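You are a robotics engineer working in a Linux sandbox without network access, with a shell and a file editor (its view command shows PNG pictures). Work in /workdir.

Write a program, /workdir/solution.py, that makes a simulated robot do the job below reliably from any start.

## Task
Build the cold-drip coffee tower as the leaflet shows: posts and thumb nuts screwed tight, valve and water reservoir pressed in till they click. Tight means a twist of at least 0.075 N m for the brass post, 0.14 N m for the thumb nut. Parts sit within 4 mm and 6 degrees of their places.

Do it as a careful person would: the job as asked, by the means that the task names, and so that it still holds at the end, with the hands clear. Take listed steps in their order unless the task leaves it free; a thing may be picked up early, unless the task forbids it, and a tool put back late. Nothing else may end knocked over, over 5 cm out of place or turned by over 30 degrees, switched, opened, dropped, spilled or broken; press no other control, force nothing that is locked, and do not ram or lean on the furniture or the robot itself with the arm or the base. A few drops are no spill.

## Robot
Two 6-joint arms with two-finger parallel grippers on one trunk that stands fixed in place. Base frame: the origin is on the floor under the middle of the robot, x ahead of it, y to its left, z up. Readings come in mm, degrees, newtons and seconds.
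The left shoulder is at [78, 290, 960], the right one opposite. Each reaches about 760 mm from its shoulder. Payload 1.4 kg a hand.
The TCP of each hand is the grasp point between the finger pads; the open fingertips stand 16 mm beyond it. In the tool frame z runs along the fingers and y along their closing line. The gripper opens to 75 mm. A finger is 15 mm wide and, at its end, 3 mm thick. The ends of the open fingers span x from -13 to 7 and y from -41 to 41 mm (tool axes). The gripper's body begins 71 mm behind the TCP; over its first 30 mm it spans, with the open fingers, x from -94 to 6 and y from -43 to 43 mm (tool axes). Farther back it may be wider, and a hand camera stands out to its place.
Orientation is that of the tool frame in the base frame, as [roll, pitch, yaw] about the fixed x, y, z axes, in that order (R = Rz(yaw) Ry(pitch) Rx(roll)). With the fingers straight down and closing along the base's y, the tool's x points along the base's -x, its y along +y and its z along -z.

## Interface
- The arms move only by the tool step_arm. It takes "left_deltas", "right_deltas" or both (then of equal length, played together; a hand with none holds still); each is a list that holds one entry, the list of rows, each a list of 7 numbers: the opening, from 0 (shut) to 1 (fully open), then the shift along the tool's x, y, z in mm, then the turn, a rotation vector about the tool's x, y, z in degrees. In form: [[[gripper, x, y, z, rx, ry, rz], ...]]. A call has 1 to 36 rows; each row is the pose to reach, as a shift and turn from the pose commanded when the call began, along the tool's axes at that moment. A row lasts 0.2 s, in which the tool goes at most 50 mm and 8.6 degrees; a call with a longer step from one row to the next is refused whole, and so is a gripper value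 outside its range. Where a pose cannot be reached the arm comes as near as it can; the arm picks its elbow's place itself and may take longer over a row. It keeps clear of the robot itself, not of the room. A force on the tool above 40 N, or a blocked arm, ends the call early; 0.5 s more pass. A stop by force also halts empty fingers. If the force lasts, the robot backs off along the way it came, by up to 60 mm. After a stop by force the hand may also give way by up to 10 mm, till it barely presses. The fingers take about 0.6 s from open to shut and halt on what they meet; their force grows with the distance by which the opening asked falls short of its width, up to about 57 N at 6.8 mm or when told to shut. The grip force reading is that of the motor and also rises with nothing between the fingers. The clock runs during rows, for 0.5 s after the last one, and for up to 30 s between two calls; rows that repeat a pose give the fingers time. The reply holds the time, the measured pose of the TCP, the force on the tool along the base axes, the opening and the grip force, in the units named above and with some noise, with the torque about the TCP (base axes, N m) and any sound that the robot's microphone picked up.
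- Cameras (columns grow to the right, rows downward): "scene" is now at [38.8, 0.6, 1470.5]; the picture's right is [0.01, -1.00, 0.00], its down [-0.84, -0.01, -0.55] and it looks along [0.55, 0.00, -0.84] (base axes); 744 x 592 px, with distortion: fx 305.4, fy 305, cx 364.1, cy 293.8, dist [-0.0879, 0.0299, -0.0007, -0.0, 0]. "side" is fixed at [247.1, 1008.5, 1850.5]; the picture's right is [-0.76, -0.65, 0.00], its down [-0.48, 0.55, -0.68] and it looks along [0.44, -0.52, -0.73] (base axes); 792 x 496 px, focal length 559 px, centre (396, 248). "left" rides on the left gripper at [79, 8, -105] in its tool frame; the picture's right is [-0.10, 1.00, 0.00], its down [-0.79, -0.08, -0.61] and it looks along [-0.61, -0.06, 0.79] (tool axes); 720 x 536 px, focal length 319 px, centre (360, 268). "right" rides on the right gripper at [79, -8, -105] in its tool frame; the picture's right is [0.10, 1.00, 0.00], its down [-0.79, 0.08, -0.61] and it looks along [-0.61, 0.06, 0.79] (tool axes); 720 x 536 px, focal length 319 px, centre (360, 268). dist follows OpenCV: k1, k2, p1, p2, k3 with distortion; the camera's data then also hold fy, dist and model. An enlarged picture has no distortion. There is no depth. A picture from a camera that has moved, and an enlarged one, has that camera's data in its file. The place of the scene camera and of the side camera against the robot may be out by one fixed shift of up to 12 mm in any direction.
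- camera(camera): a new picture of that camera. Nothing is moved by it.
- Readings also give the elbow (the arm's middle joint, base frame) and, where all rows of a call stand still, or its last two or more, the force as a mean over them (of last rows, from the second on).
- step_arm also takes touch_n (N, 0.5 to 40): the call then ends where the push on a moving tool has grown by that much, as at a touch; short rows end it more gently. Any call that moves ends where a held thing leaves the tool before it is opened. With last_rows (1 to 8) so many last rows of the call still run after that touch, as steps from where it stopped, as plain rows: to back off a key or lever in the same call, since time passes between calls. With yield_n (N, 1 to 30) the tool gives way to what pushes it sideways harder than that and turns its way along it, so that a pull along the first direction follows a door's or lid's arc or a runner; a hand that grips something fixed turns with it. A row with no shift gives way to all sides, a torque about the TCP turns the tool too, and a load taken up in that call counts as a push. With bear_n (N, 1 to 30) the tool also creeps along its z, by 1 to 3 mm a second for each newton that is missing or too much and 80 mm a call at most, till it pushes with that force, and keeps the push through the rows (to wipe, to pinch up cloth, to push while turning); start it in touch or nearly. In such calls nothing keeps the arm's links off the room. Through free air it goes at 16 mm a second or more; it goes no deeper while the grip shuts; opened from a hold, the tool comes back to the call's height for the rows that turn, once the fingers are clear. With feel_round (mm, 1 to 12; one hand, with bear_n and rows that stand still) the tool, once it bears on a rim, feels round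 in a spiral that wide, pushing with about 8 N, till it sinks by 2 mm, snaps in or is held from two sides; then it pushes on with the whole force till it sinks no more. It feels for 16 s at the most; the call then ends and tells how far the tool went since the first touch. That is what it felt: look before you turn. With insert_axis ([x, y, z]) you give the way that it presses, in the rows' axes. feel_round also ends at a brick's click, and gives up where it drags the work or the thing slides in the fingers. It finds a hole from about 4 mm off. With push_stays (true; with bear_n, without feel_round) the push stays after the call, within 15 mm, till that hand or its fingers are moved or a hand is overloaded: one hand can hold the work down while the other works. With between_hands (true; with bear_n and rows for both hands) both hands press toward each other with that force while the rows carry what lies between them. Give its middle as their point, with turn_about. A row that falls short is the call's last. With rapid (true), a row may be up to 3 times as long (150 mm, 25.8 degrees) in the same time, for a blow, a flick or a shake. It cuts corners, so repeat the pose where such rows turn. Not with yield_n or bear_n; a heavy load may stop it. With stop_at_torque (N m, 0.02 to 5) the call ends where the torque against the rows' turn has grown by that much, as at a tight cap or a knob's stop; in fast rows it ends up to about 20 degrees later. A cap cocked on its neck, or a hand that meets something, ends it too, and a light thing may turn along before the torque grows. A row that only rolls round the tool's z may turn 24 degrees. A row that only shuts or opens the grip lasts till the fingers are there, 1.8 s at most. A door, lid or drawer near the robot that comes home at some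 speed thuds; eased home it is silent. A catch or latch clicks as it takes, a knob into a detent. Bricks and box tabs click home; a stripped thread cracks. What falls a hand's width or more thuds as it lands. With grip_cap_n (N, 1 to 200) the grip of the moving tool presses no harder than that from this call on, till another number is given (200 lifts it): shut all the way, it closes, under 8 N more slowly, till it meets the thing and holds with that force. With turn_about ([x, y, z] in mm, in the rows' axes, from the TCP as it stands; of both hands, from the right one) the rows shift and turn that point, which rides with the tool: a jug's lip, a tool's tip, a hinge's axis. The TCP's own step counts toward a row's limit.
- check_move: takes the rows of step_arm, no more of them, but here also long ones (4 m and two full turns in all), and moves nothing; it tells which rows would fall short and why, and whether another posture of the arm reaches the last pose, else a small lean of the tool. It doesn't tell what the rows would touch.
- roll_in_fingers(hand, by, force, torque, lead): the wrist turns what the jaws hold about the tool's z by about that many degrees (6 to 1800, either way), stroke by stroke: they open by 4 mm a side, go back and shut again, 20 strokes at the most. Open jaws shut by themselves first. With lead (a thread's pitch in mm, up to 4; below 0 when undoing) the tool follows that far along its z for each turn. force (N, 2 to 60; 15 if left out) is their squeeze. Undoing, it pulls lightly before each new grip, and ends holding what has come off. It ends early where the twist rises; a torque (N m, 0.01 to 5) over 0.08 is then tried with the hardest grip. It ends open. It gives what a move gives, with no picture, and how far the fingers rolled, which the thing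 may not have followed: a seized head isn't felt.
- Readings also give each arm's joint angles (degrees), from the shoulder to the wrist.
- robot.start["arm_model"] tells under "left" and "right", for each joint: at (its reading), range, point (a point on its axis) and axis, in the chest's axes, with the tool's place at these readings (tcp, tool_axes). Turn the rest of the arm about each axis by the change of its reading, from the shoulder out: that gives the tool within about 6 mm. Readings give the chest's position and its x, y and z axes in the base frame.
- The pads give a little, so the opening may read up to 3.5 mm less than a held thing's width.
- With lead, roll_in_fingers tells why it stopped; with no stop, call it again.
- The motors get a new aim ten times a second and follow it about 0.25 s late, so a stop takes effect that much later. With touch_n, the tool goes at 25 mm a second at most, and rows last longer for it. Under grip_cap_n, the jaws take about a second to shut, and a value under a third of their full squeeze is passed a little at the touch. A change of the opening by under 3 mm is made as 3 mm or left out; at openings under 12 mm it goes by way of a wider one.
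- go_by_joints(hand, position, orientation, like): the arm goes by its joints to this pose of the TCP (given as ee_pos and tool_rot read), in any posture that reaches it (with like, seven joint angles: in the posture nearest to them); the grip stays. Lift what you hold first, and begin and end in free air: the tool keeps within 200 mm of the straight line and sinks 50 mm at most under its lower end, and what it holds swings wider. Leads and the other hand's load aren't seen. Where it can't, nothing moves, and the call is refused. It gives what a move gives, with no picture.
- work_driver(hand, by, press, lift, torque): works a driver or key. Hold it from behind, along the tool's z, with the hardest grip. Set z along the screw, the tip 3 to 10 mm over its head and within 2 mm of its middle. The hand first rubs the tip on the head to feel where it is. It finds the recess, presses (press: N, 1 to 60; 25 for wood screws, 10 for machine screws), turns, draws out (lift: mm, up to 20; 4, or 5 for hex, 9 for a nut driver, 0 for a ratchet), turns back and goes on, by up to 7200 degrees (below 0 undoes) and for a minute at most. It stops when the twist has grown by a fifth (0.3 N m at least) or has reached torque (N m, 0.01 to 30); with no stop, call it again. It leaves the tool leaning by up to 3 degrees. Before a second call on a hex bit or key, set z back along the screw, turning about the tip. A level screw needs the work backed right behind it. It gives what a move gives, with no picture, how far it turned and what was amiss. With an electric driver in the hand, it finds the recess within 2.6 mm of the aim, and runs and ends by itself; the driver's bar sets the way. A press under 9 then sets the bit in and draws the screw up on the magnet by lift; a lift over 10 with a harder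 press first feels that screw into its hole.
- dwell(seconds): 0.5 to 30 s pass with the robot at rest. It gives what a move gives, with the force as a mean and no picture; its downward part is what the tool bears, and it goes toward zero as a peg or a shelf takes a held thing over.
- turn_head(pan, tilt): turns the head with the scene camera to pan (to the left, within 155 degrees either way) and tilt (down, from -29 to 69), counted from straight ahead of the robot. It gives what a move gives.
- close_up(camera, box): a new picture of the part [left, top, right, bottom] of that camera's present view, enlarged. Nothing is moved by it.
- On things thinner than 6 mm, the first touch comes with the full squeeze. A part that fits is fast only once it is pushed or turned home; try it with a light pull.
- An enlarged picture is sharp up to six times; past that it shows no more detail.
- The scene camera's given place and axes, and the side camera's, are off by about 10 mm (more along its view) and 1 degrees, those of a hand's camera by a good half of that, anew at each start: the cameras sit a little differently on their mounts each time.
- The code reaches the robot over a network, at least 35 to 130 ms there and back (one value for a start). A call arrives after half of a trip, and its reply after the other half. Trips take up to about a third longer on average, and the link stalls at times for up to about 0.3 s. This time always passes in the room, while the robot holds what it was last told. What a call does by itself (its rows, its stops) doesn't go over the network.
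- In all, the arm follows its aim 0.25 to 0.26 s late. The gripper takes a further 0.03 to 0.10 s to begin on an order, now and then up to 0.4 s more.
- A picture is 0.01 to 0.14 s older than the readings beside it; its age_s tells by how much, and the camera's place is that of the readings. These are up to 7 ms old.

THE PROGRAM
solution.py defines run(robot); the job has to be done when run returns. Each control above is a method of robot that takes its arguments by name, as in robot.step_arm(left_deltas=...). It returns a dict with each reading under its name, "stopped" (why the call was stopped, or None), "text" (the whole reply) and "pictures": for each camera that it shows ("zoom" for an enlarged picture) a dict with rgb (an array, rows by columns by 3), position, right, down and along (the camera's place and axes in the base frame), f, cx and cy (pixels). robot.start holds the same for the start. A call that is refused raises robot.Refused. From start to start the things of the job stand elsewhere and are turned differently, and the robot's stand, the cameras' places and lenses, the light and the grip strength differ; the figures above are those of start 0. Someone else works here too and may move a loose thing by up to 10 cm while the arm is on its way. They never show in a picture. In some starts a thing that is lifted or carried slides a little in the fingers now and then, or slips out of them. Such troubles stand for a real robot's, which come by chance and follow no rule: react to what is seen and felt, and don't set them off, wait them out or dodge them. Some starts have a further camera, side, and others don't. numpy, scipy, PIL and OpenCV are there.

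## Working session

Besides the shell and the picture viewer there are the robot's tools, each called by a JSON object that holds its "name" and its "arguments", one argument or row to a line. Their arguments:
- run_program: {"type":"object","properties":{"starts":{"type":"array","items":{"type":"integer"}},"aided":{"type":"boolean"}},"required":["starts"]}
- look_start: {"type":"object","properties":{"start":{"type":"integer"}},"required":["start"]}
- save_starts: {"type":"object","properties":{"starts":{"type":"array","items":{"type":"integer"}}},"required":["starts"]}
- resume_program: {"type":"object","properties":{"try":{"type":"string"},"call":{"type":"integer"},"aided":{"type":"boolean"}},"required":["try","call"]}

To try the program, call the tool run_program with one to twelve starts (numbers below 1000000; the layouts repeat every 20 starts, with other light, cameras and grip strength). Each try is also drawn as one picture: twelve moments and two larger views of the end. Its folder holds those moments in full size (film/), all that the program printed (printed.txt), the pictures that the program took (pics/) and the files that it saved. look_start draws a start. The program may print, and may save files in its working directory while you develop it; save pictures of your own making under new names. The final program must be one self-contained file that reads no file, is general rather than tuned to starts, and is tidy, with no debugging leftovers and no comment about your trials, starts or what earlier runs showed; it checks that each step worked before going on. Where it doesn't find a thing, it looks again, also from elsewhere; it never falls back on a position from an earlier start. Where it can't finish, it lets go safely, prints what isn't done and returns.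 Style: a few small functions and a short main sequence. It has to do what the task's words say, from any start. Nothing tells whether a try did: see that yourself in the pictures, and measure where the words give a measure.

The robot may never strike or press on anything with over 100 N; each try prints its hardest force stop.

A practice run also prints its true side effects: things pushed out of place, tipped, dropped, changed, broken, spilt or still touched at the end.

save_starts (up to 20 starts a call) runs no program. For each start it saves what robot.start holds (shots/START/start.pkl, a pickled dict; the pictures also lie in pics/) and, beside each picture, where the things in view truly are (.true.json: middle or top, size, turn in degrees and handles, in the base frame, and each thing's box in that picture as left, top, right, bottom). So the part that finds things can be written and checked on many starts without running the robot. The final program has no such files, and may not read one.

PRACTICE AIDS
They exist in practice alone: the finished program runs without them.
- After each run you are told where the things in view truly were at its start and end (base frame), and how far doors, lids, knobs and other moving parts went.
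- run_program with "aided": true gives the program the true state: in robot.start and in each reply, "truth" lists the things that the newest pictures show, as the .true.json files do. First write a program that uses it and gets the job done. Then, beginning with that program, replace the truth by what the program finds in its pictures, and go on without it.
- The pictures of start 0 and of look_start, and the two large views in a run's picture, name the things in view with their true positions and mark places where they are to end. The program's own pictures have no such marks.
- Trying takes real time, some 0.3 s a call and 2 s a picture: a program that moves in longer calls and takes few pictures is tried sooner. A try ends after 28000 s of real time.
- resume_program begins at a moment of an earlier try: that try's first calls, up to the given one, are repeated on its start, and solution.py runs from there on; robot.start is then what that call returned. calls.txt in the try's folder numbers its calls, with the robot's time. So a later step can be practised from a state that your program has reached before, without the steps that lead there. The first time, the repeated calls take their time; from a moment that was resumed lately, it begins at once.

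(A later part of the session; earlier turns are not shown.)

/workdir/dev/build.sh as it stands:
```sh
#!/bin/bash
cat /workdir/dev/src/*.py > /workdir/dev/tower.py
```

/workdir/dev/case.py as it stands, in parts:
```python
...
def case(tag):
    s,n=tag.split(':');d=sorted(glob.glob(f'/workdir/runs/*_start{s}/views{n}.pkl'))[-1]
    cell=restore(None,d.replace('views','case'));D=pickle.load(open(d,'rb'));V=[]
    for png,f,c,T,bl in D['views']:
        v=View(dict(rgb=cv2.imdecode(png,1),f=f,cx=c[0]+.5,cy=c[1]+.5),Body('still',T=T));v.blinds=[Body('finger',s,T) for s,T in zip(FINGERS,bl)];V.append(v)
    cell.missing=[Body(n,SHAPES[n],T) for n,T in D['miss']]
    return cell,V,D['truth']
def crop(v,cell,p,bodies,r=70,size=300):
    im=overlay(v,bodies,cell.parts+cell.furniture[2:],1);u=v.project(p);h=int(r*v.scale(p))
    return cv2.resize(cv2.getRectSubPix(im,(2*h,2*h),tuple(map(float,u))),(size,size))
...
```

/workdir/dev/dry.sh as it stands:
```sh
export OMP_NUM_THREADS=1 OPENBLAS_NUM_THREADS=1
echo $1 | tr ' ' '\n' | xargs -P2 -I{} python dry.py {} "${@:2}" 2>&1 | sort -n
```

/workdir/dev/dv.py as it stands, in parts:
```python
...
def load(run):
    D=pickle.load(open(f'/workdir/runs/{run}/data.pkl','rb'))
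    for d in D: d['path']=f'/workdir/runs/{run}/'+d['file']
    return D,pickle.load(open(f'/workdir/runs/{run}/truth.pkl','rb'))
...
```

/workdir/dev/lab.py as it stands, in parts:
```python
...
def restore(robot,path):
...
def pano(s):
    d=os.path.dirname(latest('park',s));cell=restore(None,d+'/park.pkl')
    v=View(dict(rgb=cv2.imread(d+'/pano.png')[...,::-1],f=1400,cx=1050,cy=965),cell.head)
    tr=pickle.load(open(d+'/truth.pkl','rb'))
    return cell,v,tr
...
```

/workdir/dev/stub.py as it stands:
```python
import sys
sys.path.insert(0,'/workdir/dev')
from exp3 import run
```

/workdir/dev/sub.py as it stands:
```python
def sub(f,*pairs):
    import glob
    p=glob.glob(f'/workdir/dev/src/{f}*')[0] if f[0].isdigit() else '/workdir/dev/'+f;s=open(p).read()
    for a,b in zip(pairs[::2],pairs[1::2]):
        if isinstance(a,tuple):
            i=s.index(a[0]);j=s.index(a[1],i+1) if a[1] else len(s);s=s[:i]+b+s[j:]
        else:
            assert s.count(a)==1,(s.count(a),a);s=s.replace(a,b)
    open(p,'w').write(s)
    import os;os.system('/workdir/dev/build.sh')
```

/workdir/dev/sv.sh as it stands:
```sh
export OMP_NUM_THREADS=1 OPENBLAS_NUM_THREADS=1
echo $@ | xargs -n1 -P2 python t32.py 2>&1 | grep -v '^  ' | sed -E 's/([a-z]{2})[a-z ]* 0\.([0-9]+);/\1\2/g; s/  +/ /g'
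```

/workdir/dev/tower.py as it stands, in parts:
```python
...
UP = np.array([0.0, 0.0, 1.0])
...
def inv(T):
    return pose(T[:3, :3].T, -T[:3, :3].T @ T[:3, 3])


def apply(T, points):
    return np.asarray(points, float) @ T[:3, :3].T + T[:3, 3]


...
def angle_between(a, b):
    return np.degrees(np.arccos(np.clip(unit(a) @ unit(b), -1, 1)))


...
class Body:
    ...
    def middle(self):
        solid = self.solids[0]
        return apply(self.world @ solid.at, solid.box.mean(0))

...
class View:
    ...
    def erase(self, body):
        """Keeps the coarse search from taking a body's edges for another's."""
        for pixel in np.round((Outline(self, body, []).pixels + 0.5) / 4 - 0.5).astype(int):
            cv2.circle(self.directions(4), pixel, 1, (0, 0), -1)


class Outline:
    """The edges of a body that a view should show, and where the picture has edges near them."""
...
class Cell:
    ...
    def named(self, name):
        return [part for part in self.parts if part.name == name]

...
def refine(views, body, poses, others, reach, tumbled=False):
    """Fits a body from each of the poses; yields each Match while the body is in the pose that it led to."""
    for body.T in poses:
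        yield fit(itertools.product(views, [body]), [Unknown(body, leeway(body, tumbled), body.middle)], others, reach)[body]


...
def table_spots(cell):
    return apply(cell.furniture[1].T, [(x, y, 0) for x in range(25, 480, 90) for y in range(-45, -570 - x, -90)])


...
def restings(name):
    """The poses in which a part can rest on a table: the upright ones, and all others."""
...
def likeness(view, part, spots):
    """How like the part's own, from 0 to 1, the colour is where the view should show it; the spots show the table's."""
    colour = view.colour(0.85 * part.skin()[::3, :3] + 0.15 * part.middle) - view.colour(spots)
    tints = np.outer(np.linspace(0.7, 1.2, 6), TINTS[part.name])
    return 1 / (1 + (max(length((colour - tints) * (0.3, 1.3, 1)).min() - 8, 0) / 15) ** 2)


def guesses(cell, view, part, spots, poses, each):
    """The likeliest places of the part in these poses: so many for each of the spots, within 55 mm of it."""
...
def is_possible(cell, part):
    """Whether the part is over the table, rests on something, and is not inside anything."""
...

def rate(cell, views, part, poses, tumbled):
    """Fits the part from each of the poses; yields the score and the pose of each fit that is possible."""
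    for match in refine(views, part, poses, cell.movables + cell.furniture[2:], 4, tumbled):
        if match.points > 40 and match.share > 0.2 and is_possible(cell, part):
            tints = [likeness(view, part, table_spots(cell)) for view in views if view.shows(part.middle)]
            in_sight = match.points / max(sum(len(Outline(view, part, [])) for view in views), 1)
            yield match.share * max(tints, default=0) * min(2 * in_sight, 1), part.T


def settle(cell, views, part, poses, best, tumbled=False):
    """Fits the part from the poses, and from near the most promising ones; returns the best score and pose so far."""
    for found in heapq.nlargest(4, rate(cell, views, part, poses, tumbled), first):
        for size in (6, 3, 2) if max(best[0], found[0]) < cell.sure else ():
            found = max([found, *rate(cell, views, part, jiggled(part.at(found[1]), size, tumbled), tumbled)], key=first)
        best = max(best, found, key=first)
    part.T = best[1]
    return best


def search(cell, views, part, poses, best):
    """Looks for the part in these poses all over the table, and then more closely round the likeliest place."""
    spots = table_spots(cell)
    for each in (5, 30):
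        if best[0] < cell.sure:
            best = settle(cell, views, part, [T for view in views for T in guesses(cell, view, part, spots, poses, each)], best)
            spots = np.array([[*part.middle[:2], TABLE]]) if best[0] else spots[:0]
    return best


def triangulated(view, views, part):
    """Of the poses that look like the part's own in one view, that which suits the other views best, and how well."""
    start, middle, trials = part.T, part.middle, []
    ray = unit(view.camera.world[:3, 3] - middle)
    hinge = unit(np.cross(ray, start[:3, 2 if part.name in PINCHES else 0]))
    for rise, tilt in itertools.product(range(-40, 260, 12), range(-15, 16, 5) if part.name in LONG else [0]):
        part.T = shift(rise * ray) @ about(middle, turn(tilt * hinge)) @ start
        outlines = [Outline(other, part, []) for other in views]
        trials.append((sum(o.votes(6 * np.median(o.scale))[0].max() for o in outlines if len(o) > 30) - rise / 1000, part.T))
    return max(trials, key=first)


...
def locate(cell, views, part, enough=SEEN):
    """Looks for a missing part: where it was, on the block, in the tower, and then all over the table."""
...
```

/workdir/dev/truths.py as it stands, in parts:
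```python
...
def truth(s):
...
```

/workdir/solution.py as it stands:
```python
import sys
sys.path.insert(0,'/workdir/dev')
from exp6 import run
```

```bash
cd /workdir/dev; cat > t68.py <<'EOF'
from case import *
for tag in sys.argv[1:]:
    tag,*att=tag.split('@');cell,V,tr=case(tag);cell.attempt=int(att[0]) if att else 1
    for v,p in itertools.product(V,cell.parts): v.erase(p)
    for b in list(cell.missing):
        t=time.process_time();s=locate(cell,V,b,.3)
        print(tag,b.name,len(V),'%.2f %.0fs'%(s,time.process_time()-t),b.T is not None and f'{b.middle.round()} {angle_between(b.T[:3,2],UP):.0f}','true',[(t['centre'],t['tilt']) for t in tr if NAME.get(t['name'])==b.name],flush=True)
EOF
export OMP_NUM_THREADS=1 OPENBLAS_NUM_THREADS=1; echo 22:674 34:643 38:540 34:529 22:546 29:429 29:489 34:559 30:448 38:664 | xargs -n1 -P2 python t68.py
```

```text
valve 0.82; 22:674 valve 1 0.82 8s [320.  19. 764.] 180 true [([309.0, 19.0, 764.0], 180)]
valve 0.84; 34:643 valve 1 0.84 8s [363. 124. 764.] 180 true [([364.0, 71.0, 789.0], 90)]
valve 0.84; 38:540 valve 1 0.84 7s [535. -81. 764.] 180 true [([526.0, -61.0, 787.0], 90)]
nut 0.67; 34:529 nut 3 0.67 59s [794. 248. 768.] 23 true [([-37.0, 303.0, 12.0], 158), ([396.0, -71.0, 776.0], 0)]
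nut 0.58; 22:546 nut 3 0.58 61s [677. 145. 773.] 68 true [([-402.0, 59.0, 11.0], 90), ([593.0, -479.0, 11.0], 90)]
nut 0.61; 29:429 nut 3 0.61 59s [738.   8. 768.] 44 true [([194.0, -215.0, 11.0], 90), ([558.0, -403.0, 776.0], 0)]
nut 0.6; 29:489 nut 3 0.60 66s [752. 232. 751.] 90 true [([194.0, -215.0, 11.0], 90), ([558.0, -403.0, 776.0], 0)]
nut 0.74; 30:448 nut 3 0.74 26s [ 569. -458.  774.] 81 true [([-1535.0, -482.0, 11.0], 90), ([563.0, -448.0, 775.0], 90)]
nut 0.57; 34:559 nut 3 0.57 62s [805. 249. 763.] 41 true [([-37.0, 303.0, 12.0], 158), ([396.0, -71.0, 776.0], 0)]
reservoir 0.72; 38:664 reservoir 3 0.72 78s [ 526. -121.  807.] 1 true [([521.0, -142.0, 792.0], 0)]
```

```bash
cd /workdir/dev; cat > t69.py <<'EOF'
from case import *
cell,V,tr=case('34:529');ims=[]
for p in ([391,-60,776],[794,248,768]):
    ims.append(np.hstack([crop(v,cell,np.array(p,float),[],70,330) for v in V]))
cv2.imwrite('/tmp/a.jpg',np.vstack(ims))
EOF
python t69.py
```

```text
(no output)
```

View /tmp/a.jpg

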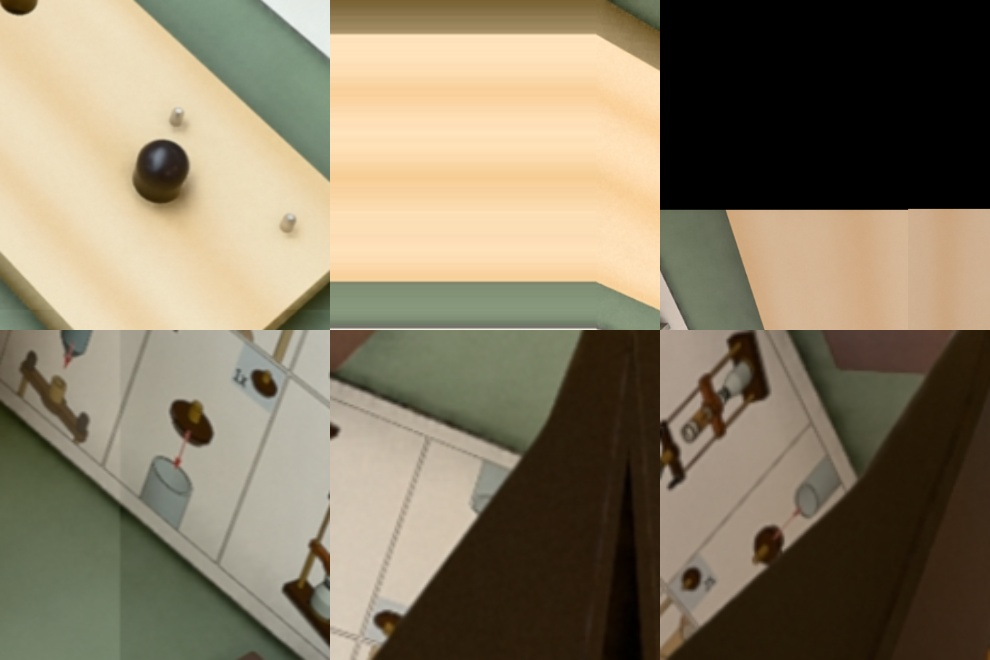

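```bash
cd /workdir/dev; sed -n 15,100p src/30_vision.py; sed -n 185,207p src/30_vision.py; grep -n '"block"\|"base"\|BASE_TOP =\|BASE_TOP,' src/25_parts.py
```

```text
class View:
    """A picture without distortion, and the camera (a Body) that took it."""

    def __init__(self, picture, camera):
        self.camera, self.f = camera, picture["f"]
        self.centre = np.array([picture["cx"], picture["cy"]]) - 0.5
        self.rgb = np.ascontiguousarray(picture["rgb"], np.uint8)
        self.size = np.array(self.rgb.shape[1::-1])
        lab = cv2.cvtColor(np.float32(self.rgb) / 255, cv2.COLOR_RGB2Lab)
        self.lab = cv2.GaussianBlur(lab, (0, 0), 0.8)
        self.grain = max(np.median(length(np.gradient(self.lab[::4], axis=1))), 0.25)
        self.levels, self.blinds = {}, []  # blinds: what stood before the camera, and has gone since

    def project(self, points):
        P = apply(inv(self.camera.world), points)
        return self.centre + self.f * P[..., :2] / np.maximum(P[..., 2:], 1.0)

    def point_at(self, pixel, height):
        """The point at this height that a pixel shows."""
        C = self.camera.world
        ray = C[:3, :3] @ np.r_[(pixel - self.centre) / self.f, 1]
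        return C[:3, 3] + ray * (height - C[2, 3]) / min(ray[2], -0.05)

    def scale(self, point):
        """Pixels per mm at a point."""
        return self.f / np.maximum(apply(inv(self.camera.world), point)[..., 2], 20.0)

    def shows(self, points, border=5):
        pixels = self.project(points)
        return ((pixels > border) & (pixels < self.size - border - 1)).all(-1)

    def colour(self, points):
        shown = self.shows(points)
        return np.median(lookup(self.lab, *self.project(points[shown | ~shown.any()]).T[:, None])[0], 0)

    def directions(self, level):
        """Edge direction at each pixel of the reduced picture, as a doubled angle of length 0 to 1."""
        if level not in self.levels:
            lab = cv2.resize(self.lab, None, fx=1 / level, fy=1 / level, interpolation=cv2.INTER_AREA)
            gy, gx = np.gradient(cv2.GaussianBlur(lab, (0, 0), 0.6), axis=(0, 1))
            total = (gx * gx + gy * gy).sum(2) + (1.2 + 1.5 * self.grain) ** 2
            self.levels[level] = np.dstack([(gx * gx - gy * gy).sum(2) / total, (2 * gx * gy).sum(2) / total])
        return self.levels[level]

    def erase(self, body):
        """Keeps the coarse search from taking a body's edges for another's."""
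        for pixel in np.round((Outline(self, body, []).pixels + 0.5) / 4 - 0.5).astype(int):
            cv2.circle(self.directions(4), pixel, 1, (0, 0), -1)


class Outline:
    """The edges of a body that a view should show, and where the picture has edges near them."""

    def __init__(self, view, body, others):
        self.view, self.body = view, body
        eye = view.camera.world[:3, 3]
        self.extent = length(np.ptp(body.solids[0].box, axis=0))
        self.step = max(3.5 / view.scale(body.middle), 1.0 + self.extent / 110)
        rows = body.edges(eye, self.step)
        rows = rows[view.shows(rows[:, :3])]
        rows = rows[~body.hides(rows[:, :3], eye, -0.25)]
        for other in others and others + view.blinds:
            if other is not body and len(rows):
                rows = rows[~other.hides(rows[:, :3], eye, 0.4 if other.name in SHAPES else 1.5)]
        self.local = apply(inv(body.world), rows[:, :3])
        self.pixels = view.project(rows[:, :3])
        self.scale = view.scale(rows[:, :3])
        tangent = unit(view.project(rows[:, :3] + 0.1 * rows[:, 3:]) - self.pixels)
        self.normal = tangent[:, ::-1] * [1, -1]

    def __len__(self):
        return len(self.local)

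    def votes(self, reach):
        """How well the edges match for each shift of up to reach pixels, and the grid's step."""
        level = int(np.clip(reach / 12, 1, 4))
        field, n = self.view.directions(level), int(reach / level) + 1
        at = np.round((self.pixels + 0.5) / level - 0.5).astype(int)
        low, high = at.min(0), at.max(0)
        template = np.zeros((*(high - low + 1)[::-1], 2), np.float32)
        nx, ny = self.normal.T
        np.add.at(template, tuple((at - low).T[::-1]), np.c_[nx * nx - ny * ny, 2 * nx * ny] / len(at))
        padded = cv2.copyMakeBorder(field, n, n + 1, n, n + 1, cv2.BORDER_CONSTANT)
        window = padded[low[1]:high[1] + 2 * n + 1, low[0]:high[0] + 2 * n + 1]
        return cv2.matchTemplate(window, template, cv2.TM_CCORR), level



def fit(sightings, unknowns, others, reach):
    """Fits the unknown poses to pairs of view and body; tells how well each body's edges matched."""
    sightings = list(sightings)
    while True:
        outlines = [o for o in (Outline(view, body, others) for view, body in sightings) if len(o) >= 10]
        for outline in outlines:
            (outline.match_whole if reach > max(2.5, outline.extent / 50) else outline.match_each)(reach)
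        solve(outlines, unknowns, np.geomspace(reach, reach / 4, 6))
        if reach <= 1.2:
            break
        reach = max(reach / 2.5, 2.5 if reach > 2.5 else 1.2)
    sums = {b: sum((o.tally() for o in outlines if o.body is b), np.zeros(3)) for _, b in sightings}
    return {b: Match(int(points), found / max(expected, 1)) for b, (points, expected, found) in sums.items()}


def agreement(matches, enough=250, unseen=0.0):
    """The share of all expected edge points that were found; those short of enough count as unseen."""
    points = sum(m.points for m in matches.values())
    return (sum(m.points * m.share for m in matches.values()) + unseen * max(enough - points, 0)) / max(points, enough)


4:BASE_TOP, BLOCK_TOP = 20.0, 24.0
17:    "base": [Slab([rectangle(-94.8, 94.8, -49.7, 49.7)], 6, BASE_TOP - 0.3),
21:    "block": [Slab([rectangle(-110, 110, -65, 65), arc(-70, 25, 8.5), arc(-75, -40, 7.1)], 0, BLOCK_TOP),
38:TINTS = {"base": (-22, 19, 3), "block": (32, 12, 7), "wide shelf": (5, 34, 26), "narrow shelf": (-14, 21, 5), "post": (0, 23, 36),
```

```bash
cd /workdir/dev; cat > ed.py <<'EOF'
from sub import sub
sub('60',('def rate(','def settle'),'''def rate(cell, views, part, poses, tumbled):
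    """Fits the part from each of the poses; yields the score and the pose of each fit that is possible."""
    others = cell.movables + cell.furniture[2:]
    for match in refine(views, part, poses, others, 4, tumbled):
        if match.points > 40 and match.share > 0.2 and is_possible(cell, part):
            shown, whole = (np.array([len(Outline(view, part, hiding)) for view in views]) for hiding in (others, []))
            clear = shown / (whole + 10)
            tint = max(likeness(view, part, table_spots(cell)) for view in itertools.compress(views, clear >= 0.7 * clear.max()))
            yield match.share * tint * min(2 * shown.sum() / max(whole.sum(), 1), 1), part.T


''',('def search(','def triangulated'),'''def search(cell, views, part, poses, best):
    """Looks for the part in these poses on the table, the block and the base, and then more closely round the likeliest place."""
    tops = [apply(body.T, [(x, 0, top) for x in (-60, 0, 60)]) for body, top in ((cell.block, BLOCK_TOP), (cell.base, BASE_TOP))
            if body in cell.parts and cell.attempt]
    spots = np.vstack([table_spots(cell), *tops])
    for each in (5, 30):
        if best[0] < cell.sure:
            best = settle(cell, views, part, [T for view in views for T in guesses(cell, view, part, spots, poses, each)], best)
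            spots = np.array([[*part.middle[:2], TABLE]]) if best[0] else spots[:0]
    return best


''')
EOF
python ed.py; export OMP_NUM_THREADS=1 OPENBLAS_NUM_THREADS=1; echo 34:517 34:529 34:454 22:461 30:436 38:403 22:546 29:429 38:458 38:193 22:202 38:652| xargs -n1 -P2 python t68.py | sed 's/^[a-z ]* 0\.[0-9]*; //'
```

```text
34:517 nut 1 0.81 1s [389. -59. 775.] 0 true [([-37.0, 303.0, 12.0], 158), ([396.0, -71.0, 776.0], 0)]
34:517 valve 1 0.84 8s [358.  82. 756.] 90 true [([363.0, 70.0, 756.0], 90)]
34:454 nut 1 0.82 1s [422. -14. 775.] 0 true [([429.0, -25.0, 776.0], 0), ([333.0, -69.0, 776.0], 0)]
22:461 nut 1 0.72 6s [ 577. -211.  775.] 90 true [([563.0, -212.0, 775.0], 90), ([466.0, -286.0, 776.0], 0)]
30:436 nut 1 0.72 6s [ 573. -458.  775.] 90 true [([-1535.0, -482.0, 11.0], 90), ([563.0, -448.0, 775.0], 90)]
38:403 nut 1 0.65 10s [ 467. -224.  775.] 91 true [([470.0, -227.0, 775.0], 90), ([468.0, -291.0, 776.0], 0)]
34:529 nut 3 0.60 71s [794. 248. 768.] 25 true [([-37.0, 303.0, 12.0], 158), ([396.0, -71.0, 776.0], 0)]
22:546 nut 3 0.60 71s [694. 151. 773.] 134 true [([-402.0, 59.0, 11.0], 90), ([593.0, -479.0, 11.0], 90)]
38:458 nut 1 0.46 10s [ 590. -273.  752.] 0 true [([-176.0, -2048.0, 11.0], 90), ([584.0, -274.0, 751.0], 90)]
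29:429 nut 3 0.57 65s [740.   8. 767.] 36 true [([194.0, -215.0, 11.0], 90), ([558.0, -403.0, 776.0], 0)]
22:202 flask 3 0.64 98s [571. 240. 772.] 90 true [([560.0, 237.0, 772.0], 90)]
38:652 reservoir 1 0.51 19s [ 550. -129.  806.] 178 true [([521.0, -142.0, 792.0], 0)]
38:193 chamber 3 0.56 171s [300. 244. 767.] 89 true [([293.0, 234.0, 766.0], 90)]
```

```bash
cd /workdir/dev; cat > ed.py <<'EOF'
from sub import sub
sub('60','restings(part.name) if best[0] < cell.sure - 0.12 else','restings(part.name) if best[0] < SEEN or cell.attempt else')
EOF
python ed.py; mkdir -p cells_old; cp cells/*.pkl cells_old/; (bash sv.sh $(seq 20 39) > /tmp/sv.txt 2>&1 &) ; sleep 570; cat /tmp/sv.txt
```

```text
(no output)
```

```bash
sleep 400; cat /tmp/sv.txt; pgrep -f t32.py | wc -l
```

```text
ba73 bl74 wi93 na9 po92 po89 fl72 ch84 fi81 sp87 nu76 nu75 va87 re8 co88 
21 83s missing [] [] dz -1.2 rot [-0.09 0.01 1.07] menu [ 95. 215.] [ 508. -221. -2.] [ 496. -667. -179.]
ba72 bl74 wi92 na91 po93 po92 fl72 ch8 fi79 sp87 nu81 nu71 va71 re75 co77 
20 86s missing [] [] dz -1.2 rot [-0.05 -0.01 0.5 ] menu [ 492. -217. -3.] [ 494. -667. 180.]
ba75 bl8 wi91 na86 po92 po91 fl65 ch84 fi78 sp9 nu83 nu81 va88 re68 co84 
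22 92s missing [] [] dz -1.0 rot [-0.01 -0.05 -0.29] menu [ 95. 216.] [ 495. -214. 1.] [ 495. -667. -180.]
ba73 bl77 wi86 na83 po89 po87 fl68 ch79 fi8 sp9 nu8 nu75 va92 re72 co8 
23 95s missing [] [] dz -1.1 rot [-0.07 0.01 0.03] menu [ 510. -210. 1.] [ 495. -668. 180.]
ba72 bl71 wi92 na87 po9 po89 fl7 ch81 fi73 sp8 nu78 nu76 va75 re71 co83 
24 75s missing [] [] dz -1.3 rot [-0.09 0.02 1.06] menu [ 500. -213. 2.] [ 496. -667. -179.]
ba75 bl79 wi93 na92 po93 po92 fl7 ch81 fi75 sp83 nu77 nu77 va82 re54 co85 
25 102s missing [] [] dz -1.0 rot [-0.06 -0.04 0.63] menu [ 96. 216.] [ 495. -217. -1.] [ 495. -667. 180.]
ba75 bl8 wi77 na87 po92 po91 fl68 ch64 fi77 sp85 nu82 nu81 va91 re92 co83 
26 93s missing [] [] dz -1.1 rot [-0.1 -0.05 -0.36] menu [ 95. 215.] [ 497. -214. -1.] [ 496. -667. -180.]
ba74 bl71 wi91 na91 po93 po91 fl67 ch74 fi77 sp89 nu85 nu81 va87 re8 co84 
27 87s missing [] [] dz -1.3 rot [-0.02 0.02 0.54] menu [ 96. 216.] [ 497. -213. -0.] [ 496. -668. -179.]
ba71 bl73 wi9 na92 po92 po91 fl65 ch81 fi79 sp92 nu82 nu8 va86 re72 co84 
28 101s missing [] [] dz -1.1 rot [-0.06 0.01 0.63] menu [ 95. 215.] [ 507. -219. -1.] [ 495. -668. 180.]
ba7 bl74 wi92 na92 po89 po88 fl69 ch8 fi76 sp85 nu78 nu75 va71 re58 co85 
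29 107s missing [] [] dz -1.3 rot [-0.06 0.04 0.9 ] menu [ 95. 217.] [ 510. -214. -1.] [ 496. -667. -180.]
ba71 bl79 wi91 na91 po91 po9 fl73 ch76 fi74 sp88 nu8 nu78 va84 re68 co86 
30 99s missing [] [] dz -1.3 rot [-0.02 0.02 0.21] menu [ 95. 216.] [ 504. -215. 1.] [ 496. -667. -180.]
ba75 bl81 wi91 na92 po93 po93 fl69 ch82 fi79 sp87 nu84 nu81 va89 re84 co86 
31 98s missing [] [] dz -0.9 rot [-0.05 0.01 -1.28] menu [ 96. 216.] [ 497. -215. 0.] [ 495. -667. -180.]
ba74 bl79 wi92 na9 po85 po84 fl66 ch83 fi79 sp91 nu83 nu81 va85 re69 co83 
32 102s missing [] [] dz -1.0 rot [-0.05 0.02 -0.58] menu [ 95. 216.] [ 511. -216. -2.] [ 495. -668. 180.]
ba77 bl74 wi92 na93 po92 po9 fl64 ch76 fi76 sp88 nu82 nu8 va89 re66 co86 
33 84s missing [] [] dz -1.1 rot [-0.04 -0.03 -0.61] menu [ 95. 215.] [ 498. -213. 1.] [ 497. -668. -180.]
ba74 bl79 wi79 na9 po88 po88 fl71 ch83 fi79 sp9 nu82 nu79 va89 re77 co85 
35 92s missing [] [] dz -1.3 rot [-0.01 0. -0.27] menu [ 95. 216.] [ 508. -213. -2.] [ 495. -668. 180.]
ba62 bl76 wi93 na92 po86 po85 fl67 ch73 fi78 sp81 nu83 nu82 va28 re78 co87 
34 122s missing ['valve'] [] dz -0.7 rot [-0.06 0.1 0.35] menu [ 500. -213. -0.] [ 495. -668. -180.]
ba71 bl78 wi89 na88 po94 po93 fl66 ch81 fi76 sp88 nu77 nu74 va9 re82 co81 
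36 101s missing [] [] dz -1.0 rot [-0.02 0.08 0.69] menu [ 95. 215.] [ 497. -224. 0.] [ 495. -667. -180.]
ba76 bl81 wi92 na92 po84 po84 fl74 ch83 fi79 sp9 nu79 nu76 va86 re59 co83 
37 102s missing [] [] dz -1.1 rot [-0.01 0.09 0.42] menu [ 96. 217.] [ 514. -214. -1.] [ 496. -667. -180.]
ba69 bl64 wi92 na92 po83 po82 fl71 ch83 fi73 sp9 nu78 nu76 va92 re77 co8 
38 85s missing [] [] dz -1.1 rot [-0.09 -0.09 1.3 ] menu [ 95. 216.] [ 512. -212. 0.] [ 496. -667. -179.]
ba72 bl75 wi82 na9 po91 po88 fl63 ch7 fi72 sp87 nu8 nu78 va95 re64 co85 
39 130s missing [] [] dz -0.9 rot [-0.03 0.06 0.51] menu [ 498. -215. 1.] [ 494. -668. 180.]
0
```

```bash
cd /workdir/dev; cat t32.py; python - <<'EOF'
from lab import *
c=restore(None,'cells_old/34.pkl');print([b.name for b in c.missing]);v=c.named('valve');print(v and (v[0].middle,v[0].T[:3,2],apply(inv(c.block.T),v[0].T[:3,3])))
print([(t['centre'],t['tilt']) for t in truth(14) if 'valve' in t['name']])
if v:
    p=v[0];print(is_possible(c,p))
EOF
```

```text
from lab import *
from t30 import alltruth
C=pickle.load(open('truecams.pkl','rb'))
for s in map(int,sys.argv[1:]):
    cell,v,tr=pano(s);tr=alltruth(s,tr);t=time.time()
    survey(cell,v)
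    G=C[s][0]@inv(cell.head.T)   # map -> true
    err=[(min(length(apply(G,p.middle)[:2]-t['centre'][:2]) for t in tr+[dict(name='parts block',centre=np.zeros(3))] if NAME.get(t['name'])==p.name),p.name) for p in cell.parts]
    m=[apply(inv(G@cell.furniture[1].T),t['centre'])[:2].round() for t in tr if t['name']=='menu stand']
    print(f'\n{s} {time.time()-t:.0f}s missing',[p.name for p in cell.missing],[(n,int(e+.5)) for e,n in err if 2.5<e and n!="block"],'dz %.1f'%(apply(G,cell.base.middle)-cell.base.middle)[2],'rot',turn_vector(G),'menu',*m,*[np.r_[(T:=inv(cell.furniture[1].T)@b.T)[:2,3],bearing(T[:,0])].round() for b in cell.furniture[3:]])
    cv2.imwrite(f'/workdir/pics/sv{s}.jpg',overlay(v,cell.parts+cell.furniture[3:],cell.parts,1))
    os.makedirs('cells',exist_ok=True)
    with contextlib.redirect_stdout(None): save(cell,f'cells/{s}')
    if os.environ.get('FALSE'):
        print('FALSE',end=' ')
        for n in list(SHAPES)[4:]: locate(cell,[v],Body(n,SHAPES[n]),1)
        print()
[]
(array([384.32,  59.41, 764.04]), array([-0.05,  0.06,  1.  ]), array([-51.05, -70.25,   0.07]))
[([389.0, 48.0, 765.0], 4)]
True
```

```bash
cd /workdir/dev; python - <<'EOF'
from lab import *
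from case import crop
c=restore(None,'cells_old/34.pkl');cell,v,tr=pano(34);v.camera.T=c.head.T;p=c.named('valve')[0]
cv2.imwrite('/tmp/a.jpg',np.hstack([crop(v,c,p.middle,[],70,400),crop(v,c,p.middle,c.parts,70,400)]))
for s in range(20): print(s,[(t['centre'][2],t['tilt']) for t in truth(s) if 'valve' in t['name'] or 'reserv' in t['name']],end=';')
EOF
```

```text
0 [(766.0, 0), (769.0, 90)];1 [(754.0, 0), (756.0, 90), (792.0, 0)];2 [(754.0, 0), (756.0, 90), (768.0, 90)];3 [(754.0, 0), (756.0, 90), (771.0, 53)];4 [(754.0, 0), (766.0, 0), (792.0, 0)];5 [(754.0, 0), (756.0, 90), (769.0, 90)];6 [(754.0, 0), (756.0, 90), (771.0, 53)];7 [(754.0, 0), (756.0, 90), (792.0, 0)];8 [(754.0, 0), (756.0, 90), (769.0, 90)];9 [(754.0, 0), (766.0, 0), (769.0, 90)];10 [(754.0, 0), (756.0, 90), (769.0, 90)];11 [(754.0, 0), (756.0, 90), (770.0, 55)];12 [(754.0, 0), (756.0, 90), (771.0, 53)];13 [(754.0, 0), (756.0, 90), (792.0, 0)];14 [(754.0, 0), (765.0, 4), (769.0, 90)];15 [(754.0, 0), (756.0, 90), (768.0, 90)];16 [(754.0, 0), (756.0, 90), (769.0, 90)];17 [(754.0, 0), (756.0, 90), (769.0, 90)];18 [(754.0, 0), (756.0, 90), (792.0, 0)];19 [(754.0, 0), (756.0, 90), (768.0, 90)];
```

View /tmp/a.jpg

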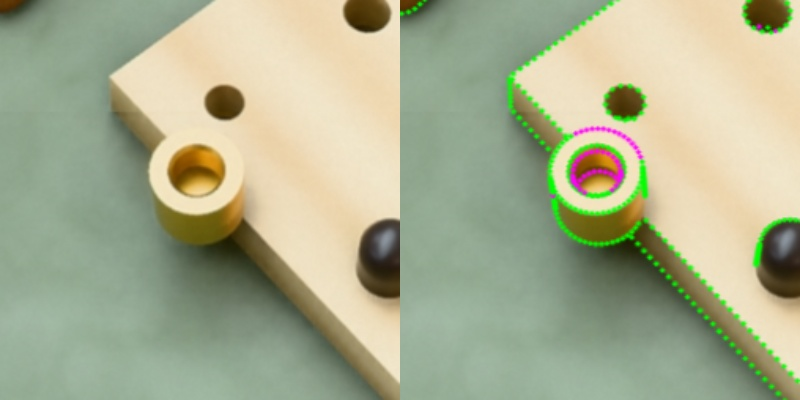

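```bash
cd /workdir/dev; cat > ed.py <<'EOF'
from sub import sub
sub('60','    return [] if name in (*CLICKS, "post") else [np.eye(4)], poses\n','    return ([], poses + [np.eye(4)]) if name in (*CLICKS, "post") else ([np.eye(4)], poses)\n',
'"""The poses in which a part can rest on a table: the upright ones, and all others."""','"""The poses in which a part can rest on a table: those in which it stands firmly upright, and all others."""')
EOF
python ed.py; bash sv.sh 34 25; export OMP_NUM_THREADS=1 OPENBLAS_NUM_THREADS=1;echo 22:674 34:643 38:540 34:529 | xargs -n1 -P2 python t68.py | sed 's/^[a-z ]* 0\.[0-9]*; //'; cat dry.py | head -50
```

```text
ba75 bl79 wi93 na92 po93 po92 fl7 ch81 fi75 sp83 nu77 nu77 va82 re54 co85 
25 116s missing [] [] dz -1.0 rot [-0.06 -0.04 0.63] menu [ 96. 216.] [ 495. -217. -1.] [ 495. -667. 180.]
ba62 bl76 wi93 na92 po86 po85 fl67 ch73 fi78 sp81 nu83 nu82 va58 re78 co87 
34 131s missing [] [] dz -0.7 rot [-0.06 0.11 0.35] menu [ 500. -213. -0.] [ 495. -668. -180.]
22:674 valve 1 0.82 10s [320.  19. 764.] 180 true [([309.0, 19.0, 764.0], 180)]
34:643 valve 1 0.84 11s [363. 124. 764.] 180 true [([364.0, 71.0, 789.0], 90)]
38:540 valve 1 0.84 10s [535. -81. 764.] 180 true [([526.0, -61.0, 787.0], 90)]
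34:529 nut 3 0.60 82s [794. 248. 768.] 25 true [([-37.0, 303.0, 12.0], 158), ([396.0, -71.0, 776.0], 0)]
"""ideal offline run of the whole sequence on a surveyed cell"""
from lab import *
import lab
lab.note=lambda *a:None;W0=np.zeros(6)
def dry(cell,seed):
    rng=np.random.default_rng(seed);W=dict(calls=0,rows=0,worst=(99,))
    for a in cell.arms:
        if not a.samples and seed<1000: a.errors=rng.normal(size=(4,6))*ERROR_SPREAD*[[.2],[1],[1],[1]]+np.outer([1,0,0,0],W0);a.frame.T=a.root
    def send(a,Q,push=0.):
        W['calls']+=1;W['rows']+=len(Q);a.posture=np.array(Q[-1]);a.push=push;a.show(a.posture,a.gap if a.opening==0 and a.gap<a.shut else a.opening)
        if a.opening>0 or not getattr(a,'on',0): a.gap=a.opening;a.on=0
        a.show(a.posture,a.gap);return dict(text='click')
    def grip(a,f):
        a.opening=0.;a.on=1
        for g in np.arange(a.gap,-1,-.5):
            a.show(a.posture,g)
            if apart(cell.parts,a.fingers[:1])+apart(cell.parts,a.fingers[1:])<0 or apart(a.fingers,cell.parts)<-.5: break
        a.gap=max(g,0)
    def grasp(a,g,force=30): a.opening=0.;a.on=1;a.gap=g.width-.6;a.show(a.posture,a.gap)
    def spread(a,o): a.opening=a.gap=min(o,75.);a.on=0;a.show(a.posture,a.gap)
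    Arm.shut=99;Arm.send=send;Arm.grip=lambda a,f:None;tower.grasp=grasp;Arm.spread=spread;Arm.learn=lambda a:None;Arm.still_holds=lambda a:True
    def sight(c,a,p,*x,**k):
        if p is a.held and getattr(p,'seen',None) is not p.T: p.T=p.seen=shift(rng.normal(0,[1.2,.1,1.2]))@pose(turn(rng.normal(0,[.5,2,.5])))@p.T
    tower.sight=sight;tower.review=lambda c:None;tower.press_home=lambda c,r,x:release(r)
    def stroke(sw,p,*a): p.tw=getattr(p,'tw',0)+np.ptp(sw.headings);W['sw']=np.ptp(sw.headings);sw.arm.gap=sw.grip.width;return .3*(p.tw>1440)
    tower.stroke=stroke
    return W
if __name__=='__main__':
    s=int(sys.argv[1]);cell=restore(None,f'cells/{s%20+20}.pkl');only=sys.argv[2:]
    C=pickle.load(open('truecams.pkl','rb'))[s%20+20][0]
    if 0: cell.named('valve')[0].T=cell.head.T@inv(C)@pickle.load(open('true_valve.pkl','rb'))[34]
    if s%20==12: cell.named('reservoir')[0].T=cell.head.T@inv(C)@pose(rot('z',-14)@rot('y',53),(693,-144,771))@shift(0,0,-42.5)
    G=cell.head.T@inv(C);W0=np.r_[apply(G,TABLE*UP)-TABLE*UP,turn_vector(G)];tower.DICE=np.random.default_rng(s)
    W=dry(cell,s);out=[];P=[];t0=time.time()
    def plan(c,p,*a):
        r=lab._plan(c,p,*a);P.append(''.join(x.arm.name[0].upper() for x in r or []));return r
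    tower.plan_grips=plan;tower.print=lambda *a:None
    for n,x in STEPS:
        part=choose(cell,n,x);P.clear();W['sw']=''
        try:
            if only and n not in only: raise Trouble('')
            for again in (1,1,1,0):
                try: tower.stand_back(cell);mount(cell,part,x);break
                except Trouble as e:
                    if not again: raise
                    if 'laid better' not in str(e): P.append(f'({str(e)[:20]})')
            tower.stand_back(cell);out.append(f"{n[:2]}{'+'.join(P)}{W['sw']}")
        except Exception as e:
            if str(e): out.append(f"{n[:2]}{'+'.join(P)}[{str(e)[:28]} @{[f.name for f in traceback.extract_tb(e.__traceback__)][2:]}]".replace("'",''))
            for a in cell.arms: a.held=None;a.posture=PARKED;a.opening=a.gap=75.;a.push=0;a.show(PARKED,75)
```

```bash
cd /workdir/dev; sed -n 1,6p src/30_vision.py; cat > ed.py <<'EOF'
from sub import sub
sub('30','''        return ((pixels > border) & (pixels < self.size - border - 1)).all(-1)''','''        return ((pixels > border) & (pixels < self.size - border - 1) & (np.abs(pixels - self.centre) < self.f * FIELD)).all(-1)''',
'''

def given_pose''','''FIELD = np.array([1.11, 0.83])  # half of what every camera takes in, as tangents of angles


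def given_pose''')
EOF
python ed.py; sed -n 1,8p src/30_vision.py; export OMP_NUM_THREADS=1 OPENBLAS_NUM_THREADS=1; python - <<'EOF'
from lab import *
import glob
F=[]
for f in glob.glob('/workdir/shots/*/start.pkl'):
    P=pickle.load(open(f,'rb'))['pictures'];F+=[[P[c]['f'],P[c]['cx'],P[c]['cy']] for c in ('left','right')]
print(np.min(F,0),np.max(F,0))
for s in range(20,40):
    c=restore(None,f'cells/{s}.pkl');P=apply(inv(c.head.T),np.vstack([c.base.middle+350*UP,*[p.middle+z*UP for p in c.parts for z in (0,100)]]));print(np.abs(P[:,:2]/P[:,2:]).max(0).round(2),end='')
EOF
python t68.py 34:529
```

```text
# ---------------------------------------------------------------- fitting edges to pictures

Match = collections.namedtuple("Match", "points share")


def given_pose(picture):
# ---------------------------------------------------------------- fitting edges to pictures

Match = collections.namedtuple("Match", "points share")
FIELD = np.array([1.11, 0.83])  # half of what every camera takes in, as tangents of angles


def given_pose(picture):
    R = np.array([picture["right"], picture["down"], picture["along"]], float).T
[318.9 360.  268. ] [318.9 360.  268. ]
[0.44 0.42][0.49 0.37][0.59 0.41][0.47 0.35][0.54 0.47][0.59 0.74][0.44 0.39][0.53 0.42][0.52 0.44][0.41 0.42][0.49 0.45][0.46 0.49][0.61 0.38][0.44 0.54][0.46 0.48][0.65 0.4 ][0.53 0.34][0.47 0.39][0.49 0.41][0.62 0.6 ]nut 0.81; 34:529 nut 3 0.81 5s [389. -59. 775.] 0 true [([-37.0, 303.0, 12.0], 158), ([396.0, -71.0, 776.0], 0)]
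```

```bash
cd /workdir/dev; timeout 570 bash dry.sh "$(seq 80 99)" | cut -c1-200
```

```text
(no output)
```

```bash
cd /workdir/dev; pkill -f dry.py; (bash dry.sh "$(seq 80 99)" > /tmp/dry.txt 2>&1 &); sleep 575; cat /tmp/dry.txt
```

```text
(no output)
```

```bash
for i in $(seq 57); do pgrep -f dry.py >/dev/null || break; sleep 10; done; pgrep -af dry.py; cut -c1-200 /tmp/dry.txt
```

```text
11867 xargs -P2 -I{} python dry.py {}
```

```bash
for i in $(seq 57); do pgrep -f dry.py >/dev/null || break; sleep 10; done; cut -c1-200 /tmp/dry.txt
```

```text
80 128s poR48 poR90 flL wiLR chL fiL spLR naRL nuL90 nuR96 vaL reL coLR
81 116s poR72 poR90 flL wiRL chL fiL spL naRL nuL96 nuR126 vaR reL coL
82 110s poR102 poR90 flL wiLR chL fiL spL naRL nuL102 nuR120 vaR reL coL
83 133s poL96 poR90 flL wiRL chL fiR spL naR nuL108 nuR132 vaRL reL coLR
84 135s poR102 poR144 flR wiRL chR fiR sp++R+R naRL nuR96 nuR120 vaR reR coR
85 135s poL78 poR96 flL wiLR chL fiL spL naRL nuL102 nuR108 va+R+R reL coLR
86 121s poR90 poR78 flL wiLR chL fiL spL naLR nuR102 nuR114 vaL reR coLR
87 90s poL108 poR48 flL wiLR chL fiL spL naLR nuL114 nuL84 vaL reL coL
88 114s poR96 poR90 flL wiLR chL fiL spL naRL nuL90 nuR114 vaR reL coL
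89 148s poR84 poR102 flR wiRL chR fiR sp+R+R naRL nuR102 nuR96 vaR reR coLR
90 148s poR42 poR108 fl+R+R wiRL ch+R+R fiR spR naRL nuR84 nuR114 vaRL+(the hands cannot mee)+RL reR coR
91 91s poL108 poL54 flL wiLR chL fiL spL naLR nuL138 nuL102 vaL reL coL
92 114s poR96 poR60 flL wiLR chL fiL spL naLR nuR114 nuR90 vaL reR coLR
93 118s poR84 poR102 flR wiRL chR fiR spR naRL nuR90 nuR90 vaR reR coLR
94 110s poL60 poL78 flL wiLR chL fiL sp+L naRL nuL90 nuL102 vaL reL coLR
95 199s poR72 poR72 flL wiRL chL fiL spLR naRL nu+L+L96 nuR96 vaRL+(the hands cannot mee)+RL reR coLR
96 110s poR120 poR84 flL wiRL chL fiL spL naRL nuL108 nuR114 vaR reL coLR
97 154s poR90 poR96 flR wiRL chR fiR spL naRL nuR114 nuR102 vaRL reR coLR+(the hands cannot mee)+LR
98 140s poR120 poR78 flL wiLR chR fiL spL naLR nuL120 nuR126 vaLR reL coL
99 119s poR72 poR90 flL wiLR chL fiL spL naRL nuL96 nuR114 vaR reL coLR
```

```bash
cd /workdir; cp dev/tower.py dev/tower_v7.py; cp dev/stub.py solution.py; df -h /workdir | tail -1; free -g | head -2
```

```text
/dev/vda        252G   14G   68G  18% /
               total        used        free      shared  buff/cache   available
Mem:               3           0           3           0           0           3
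```

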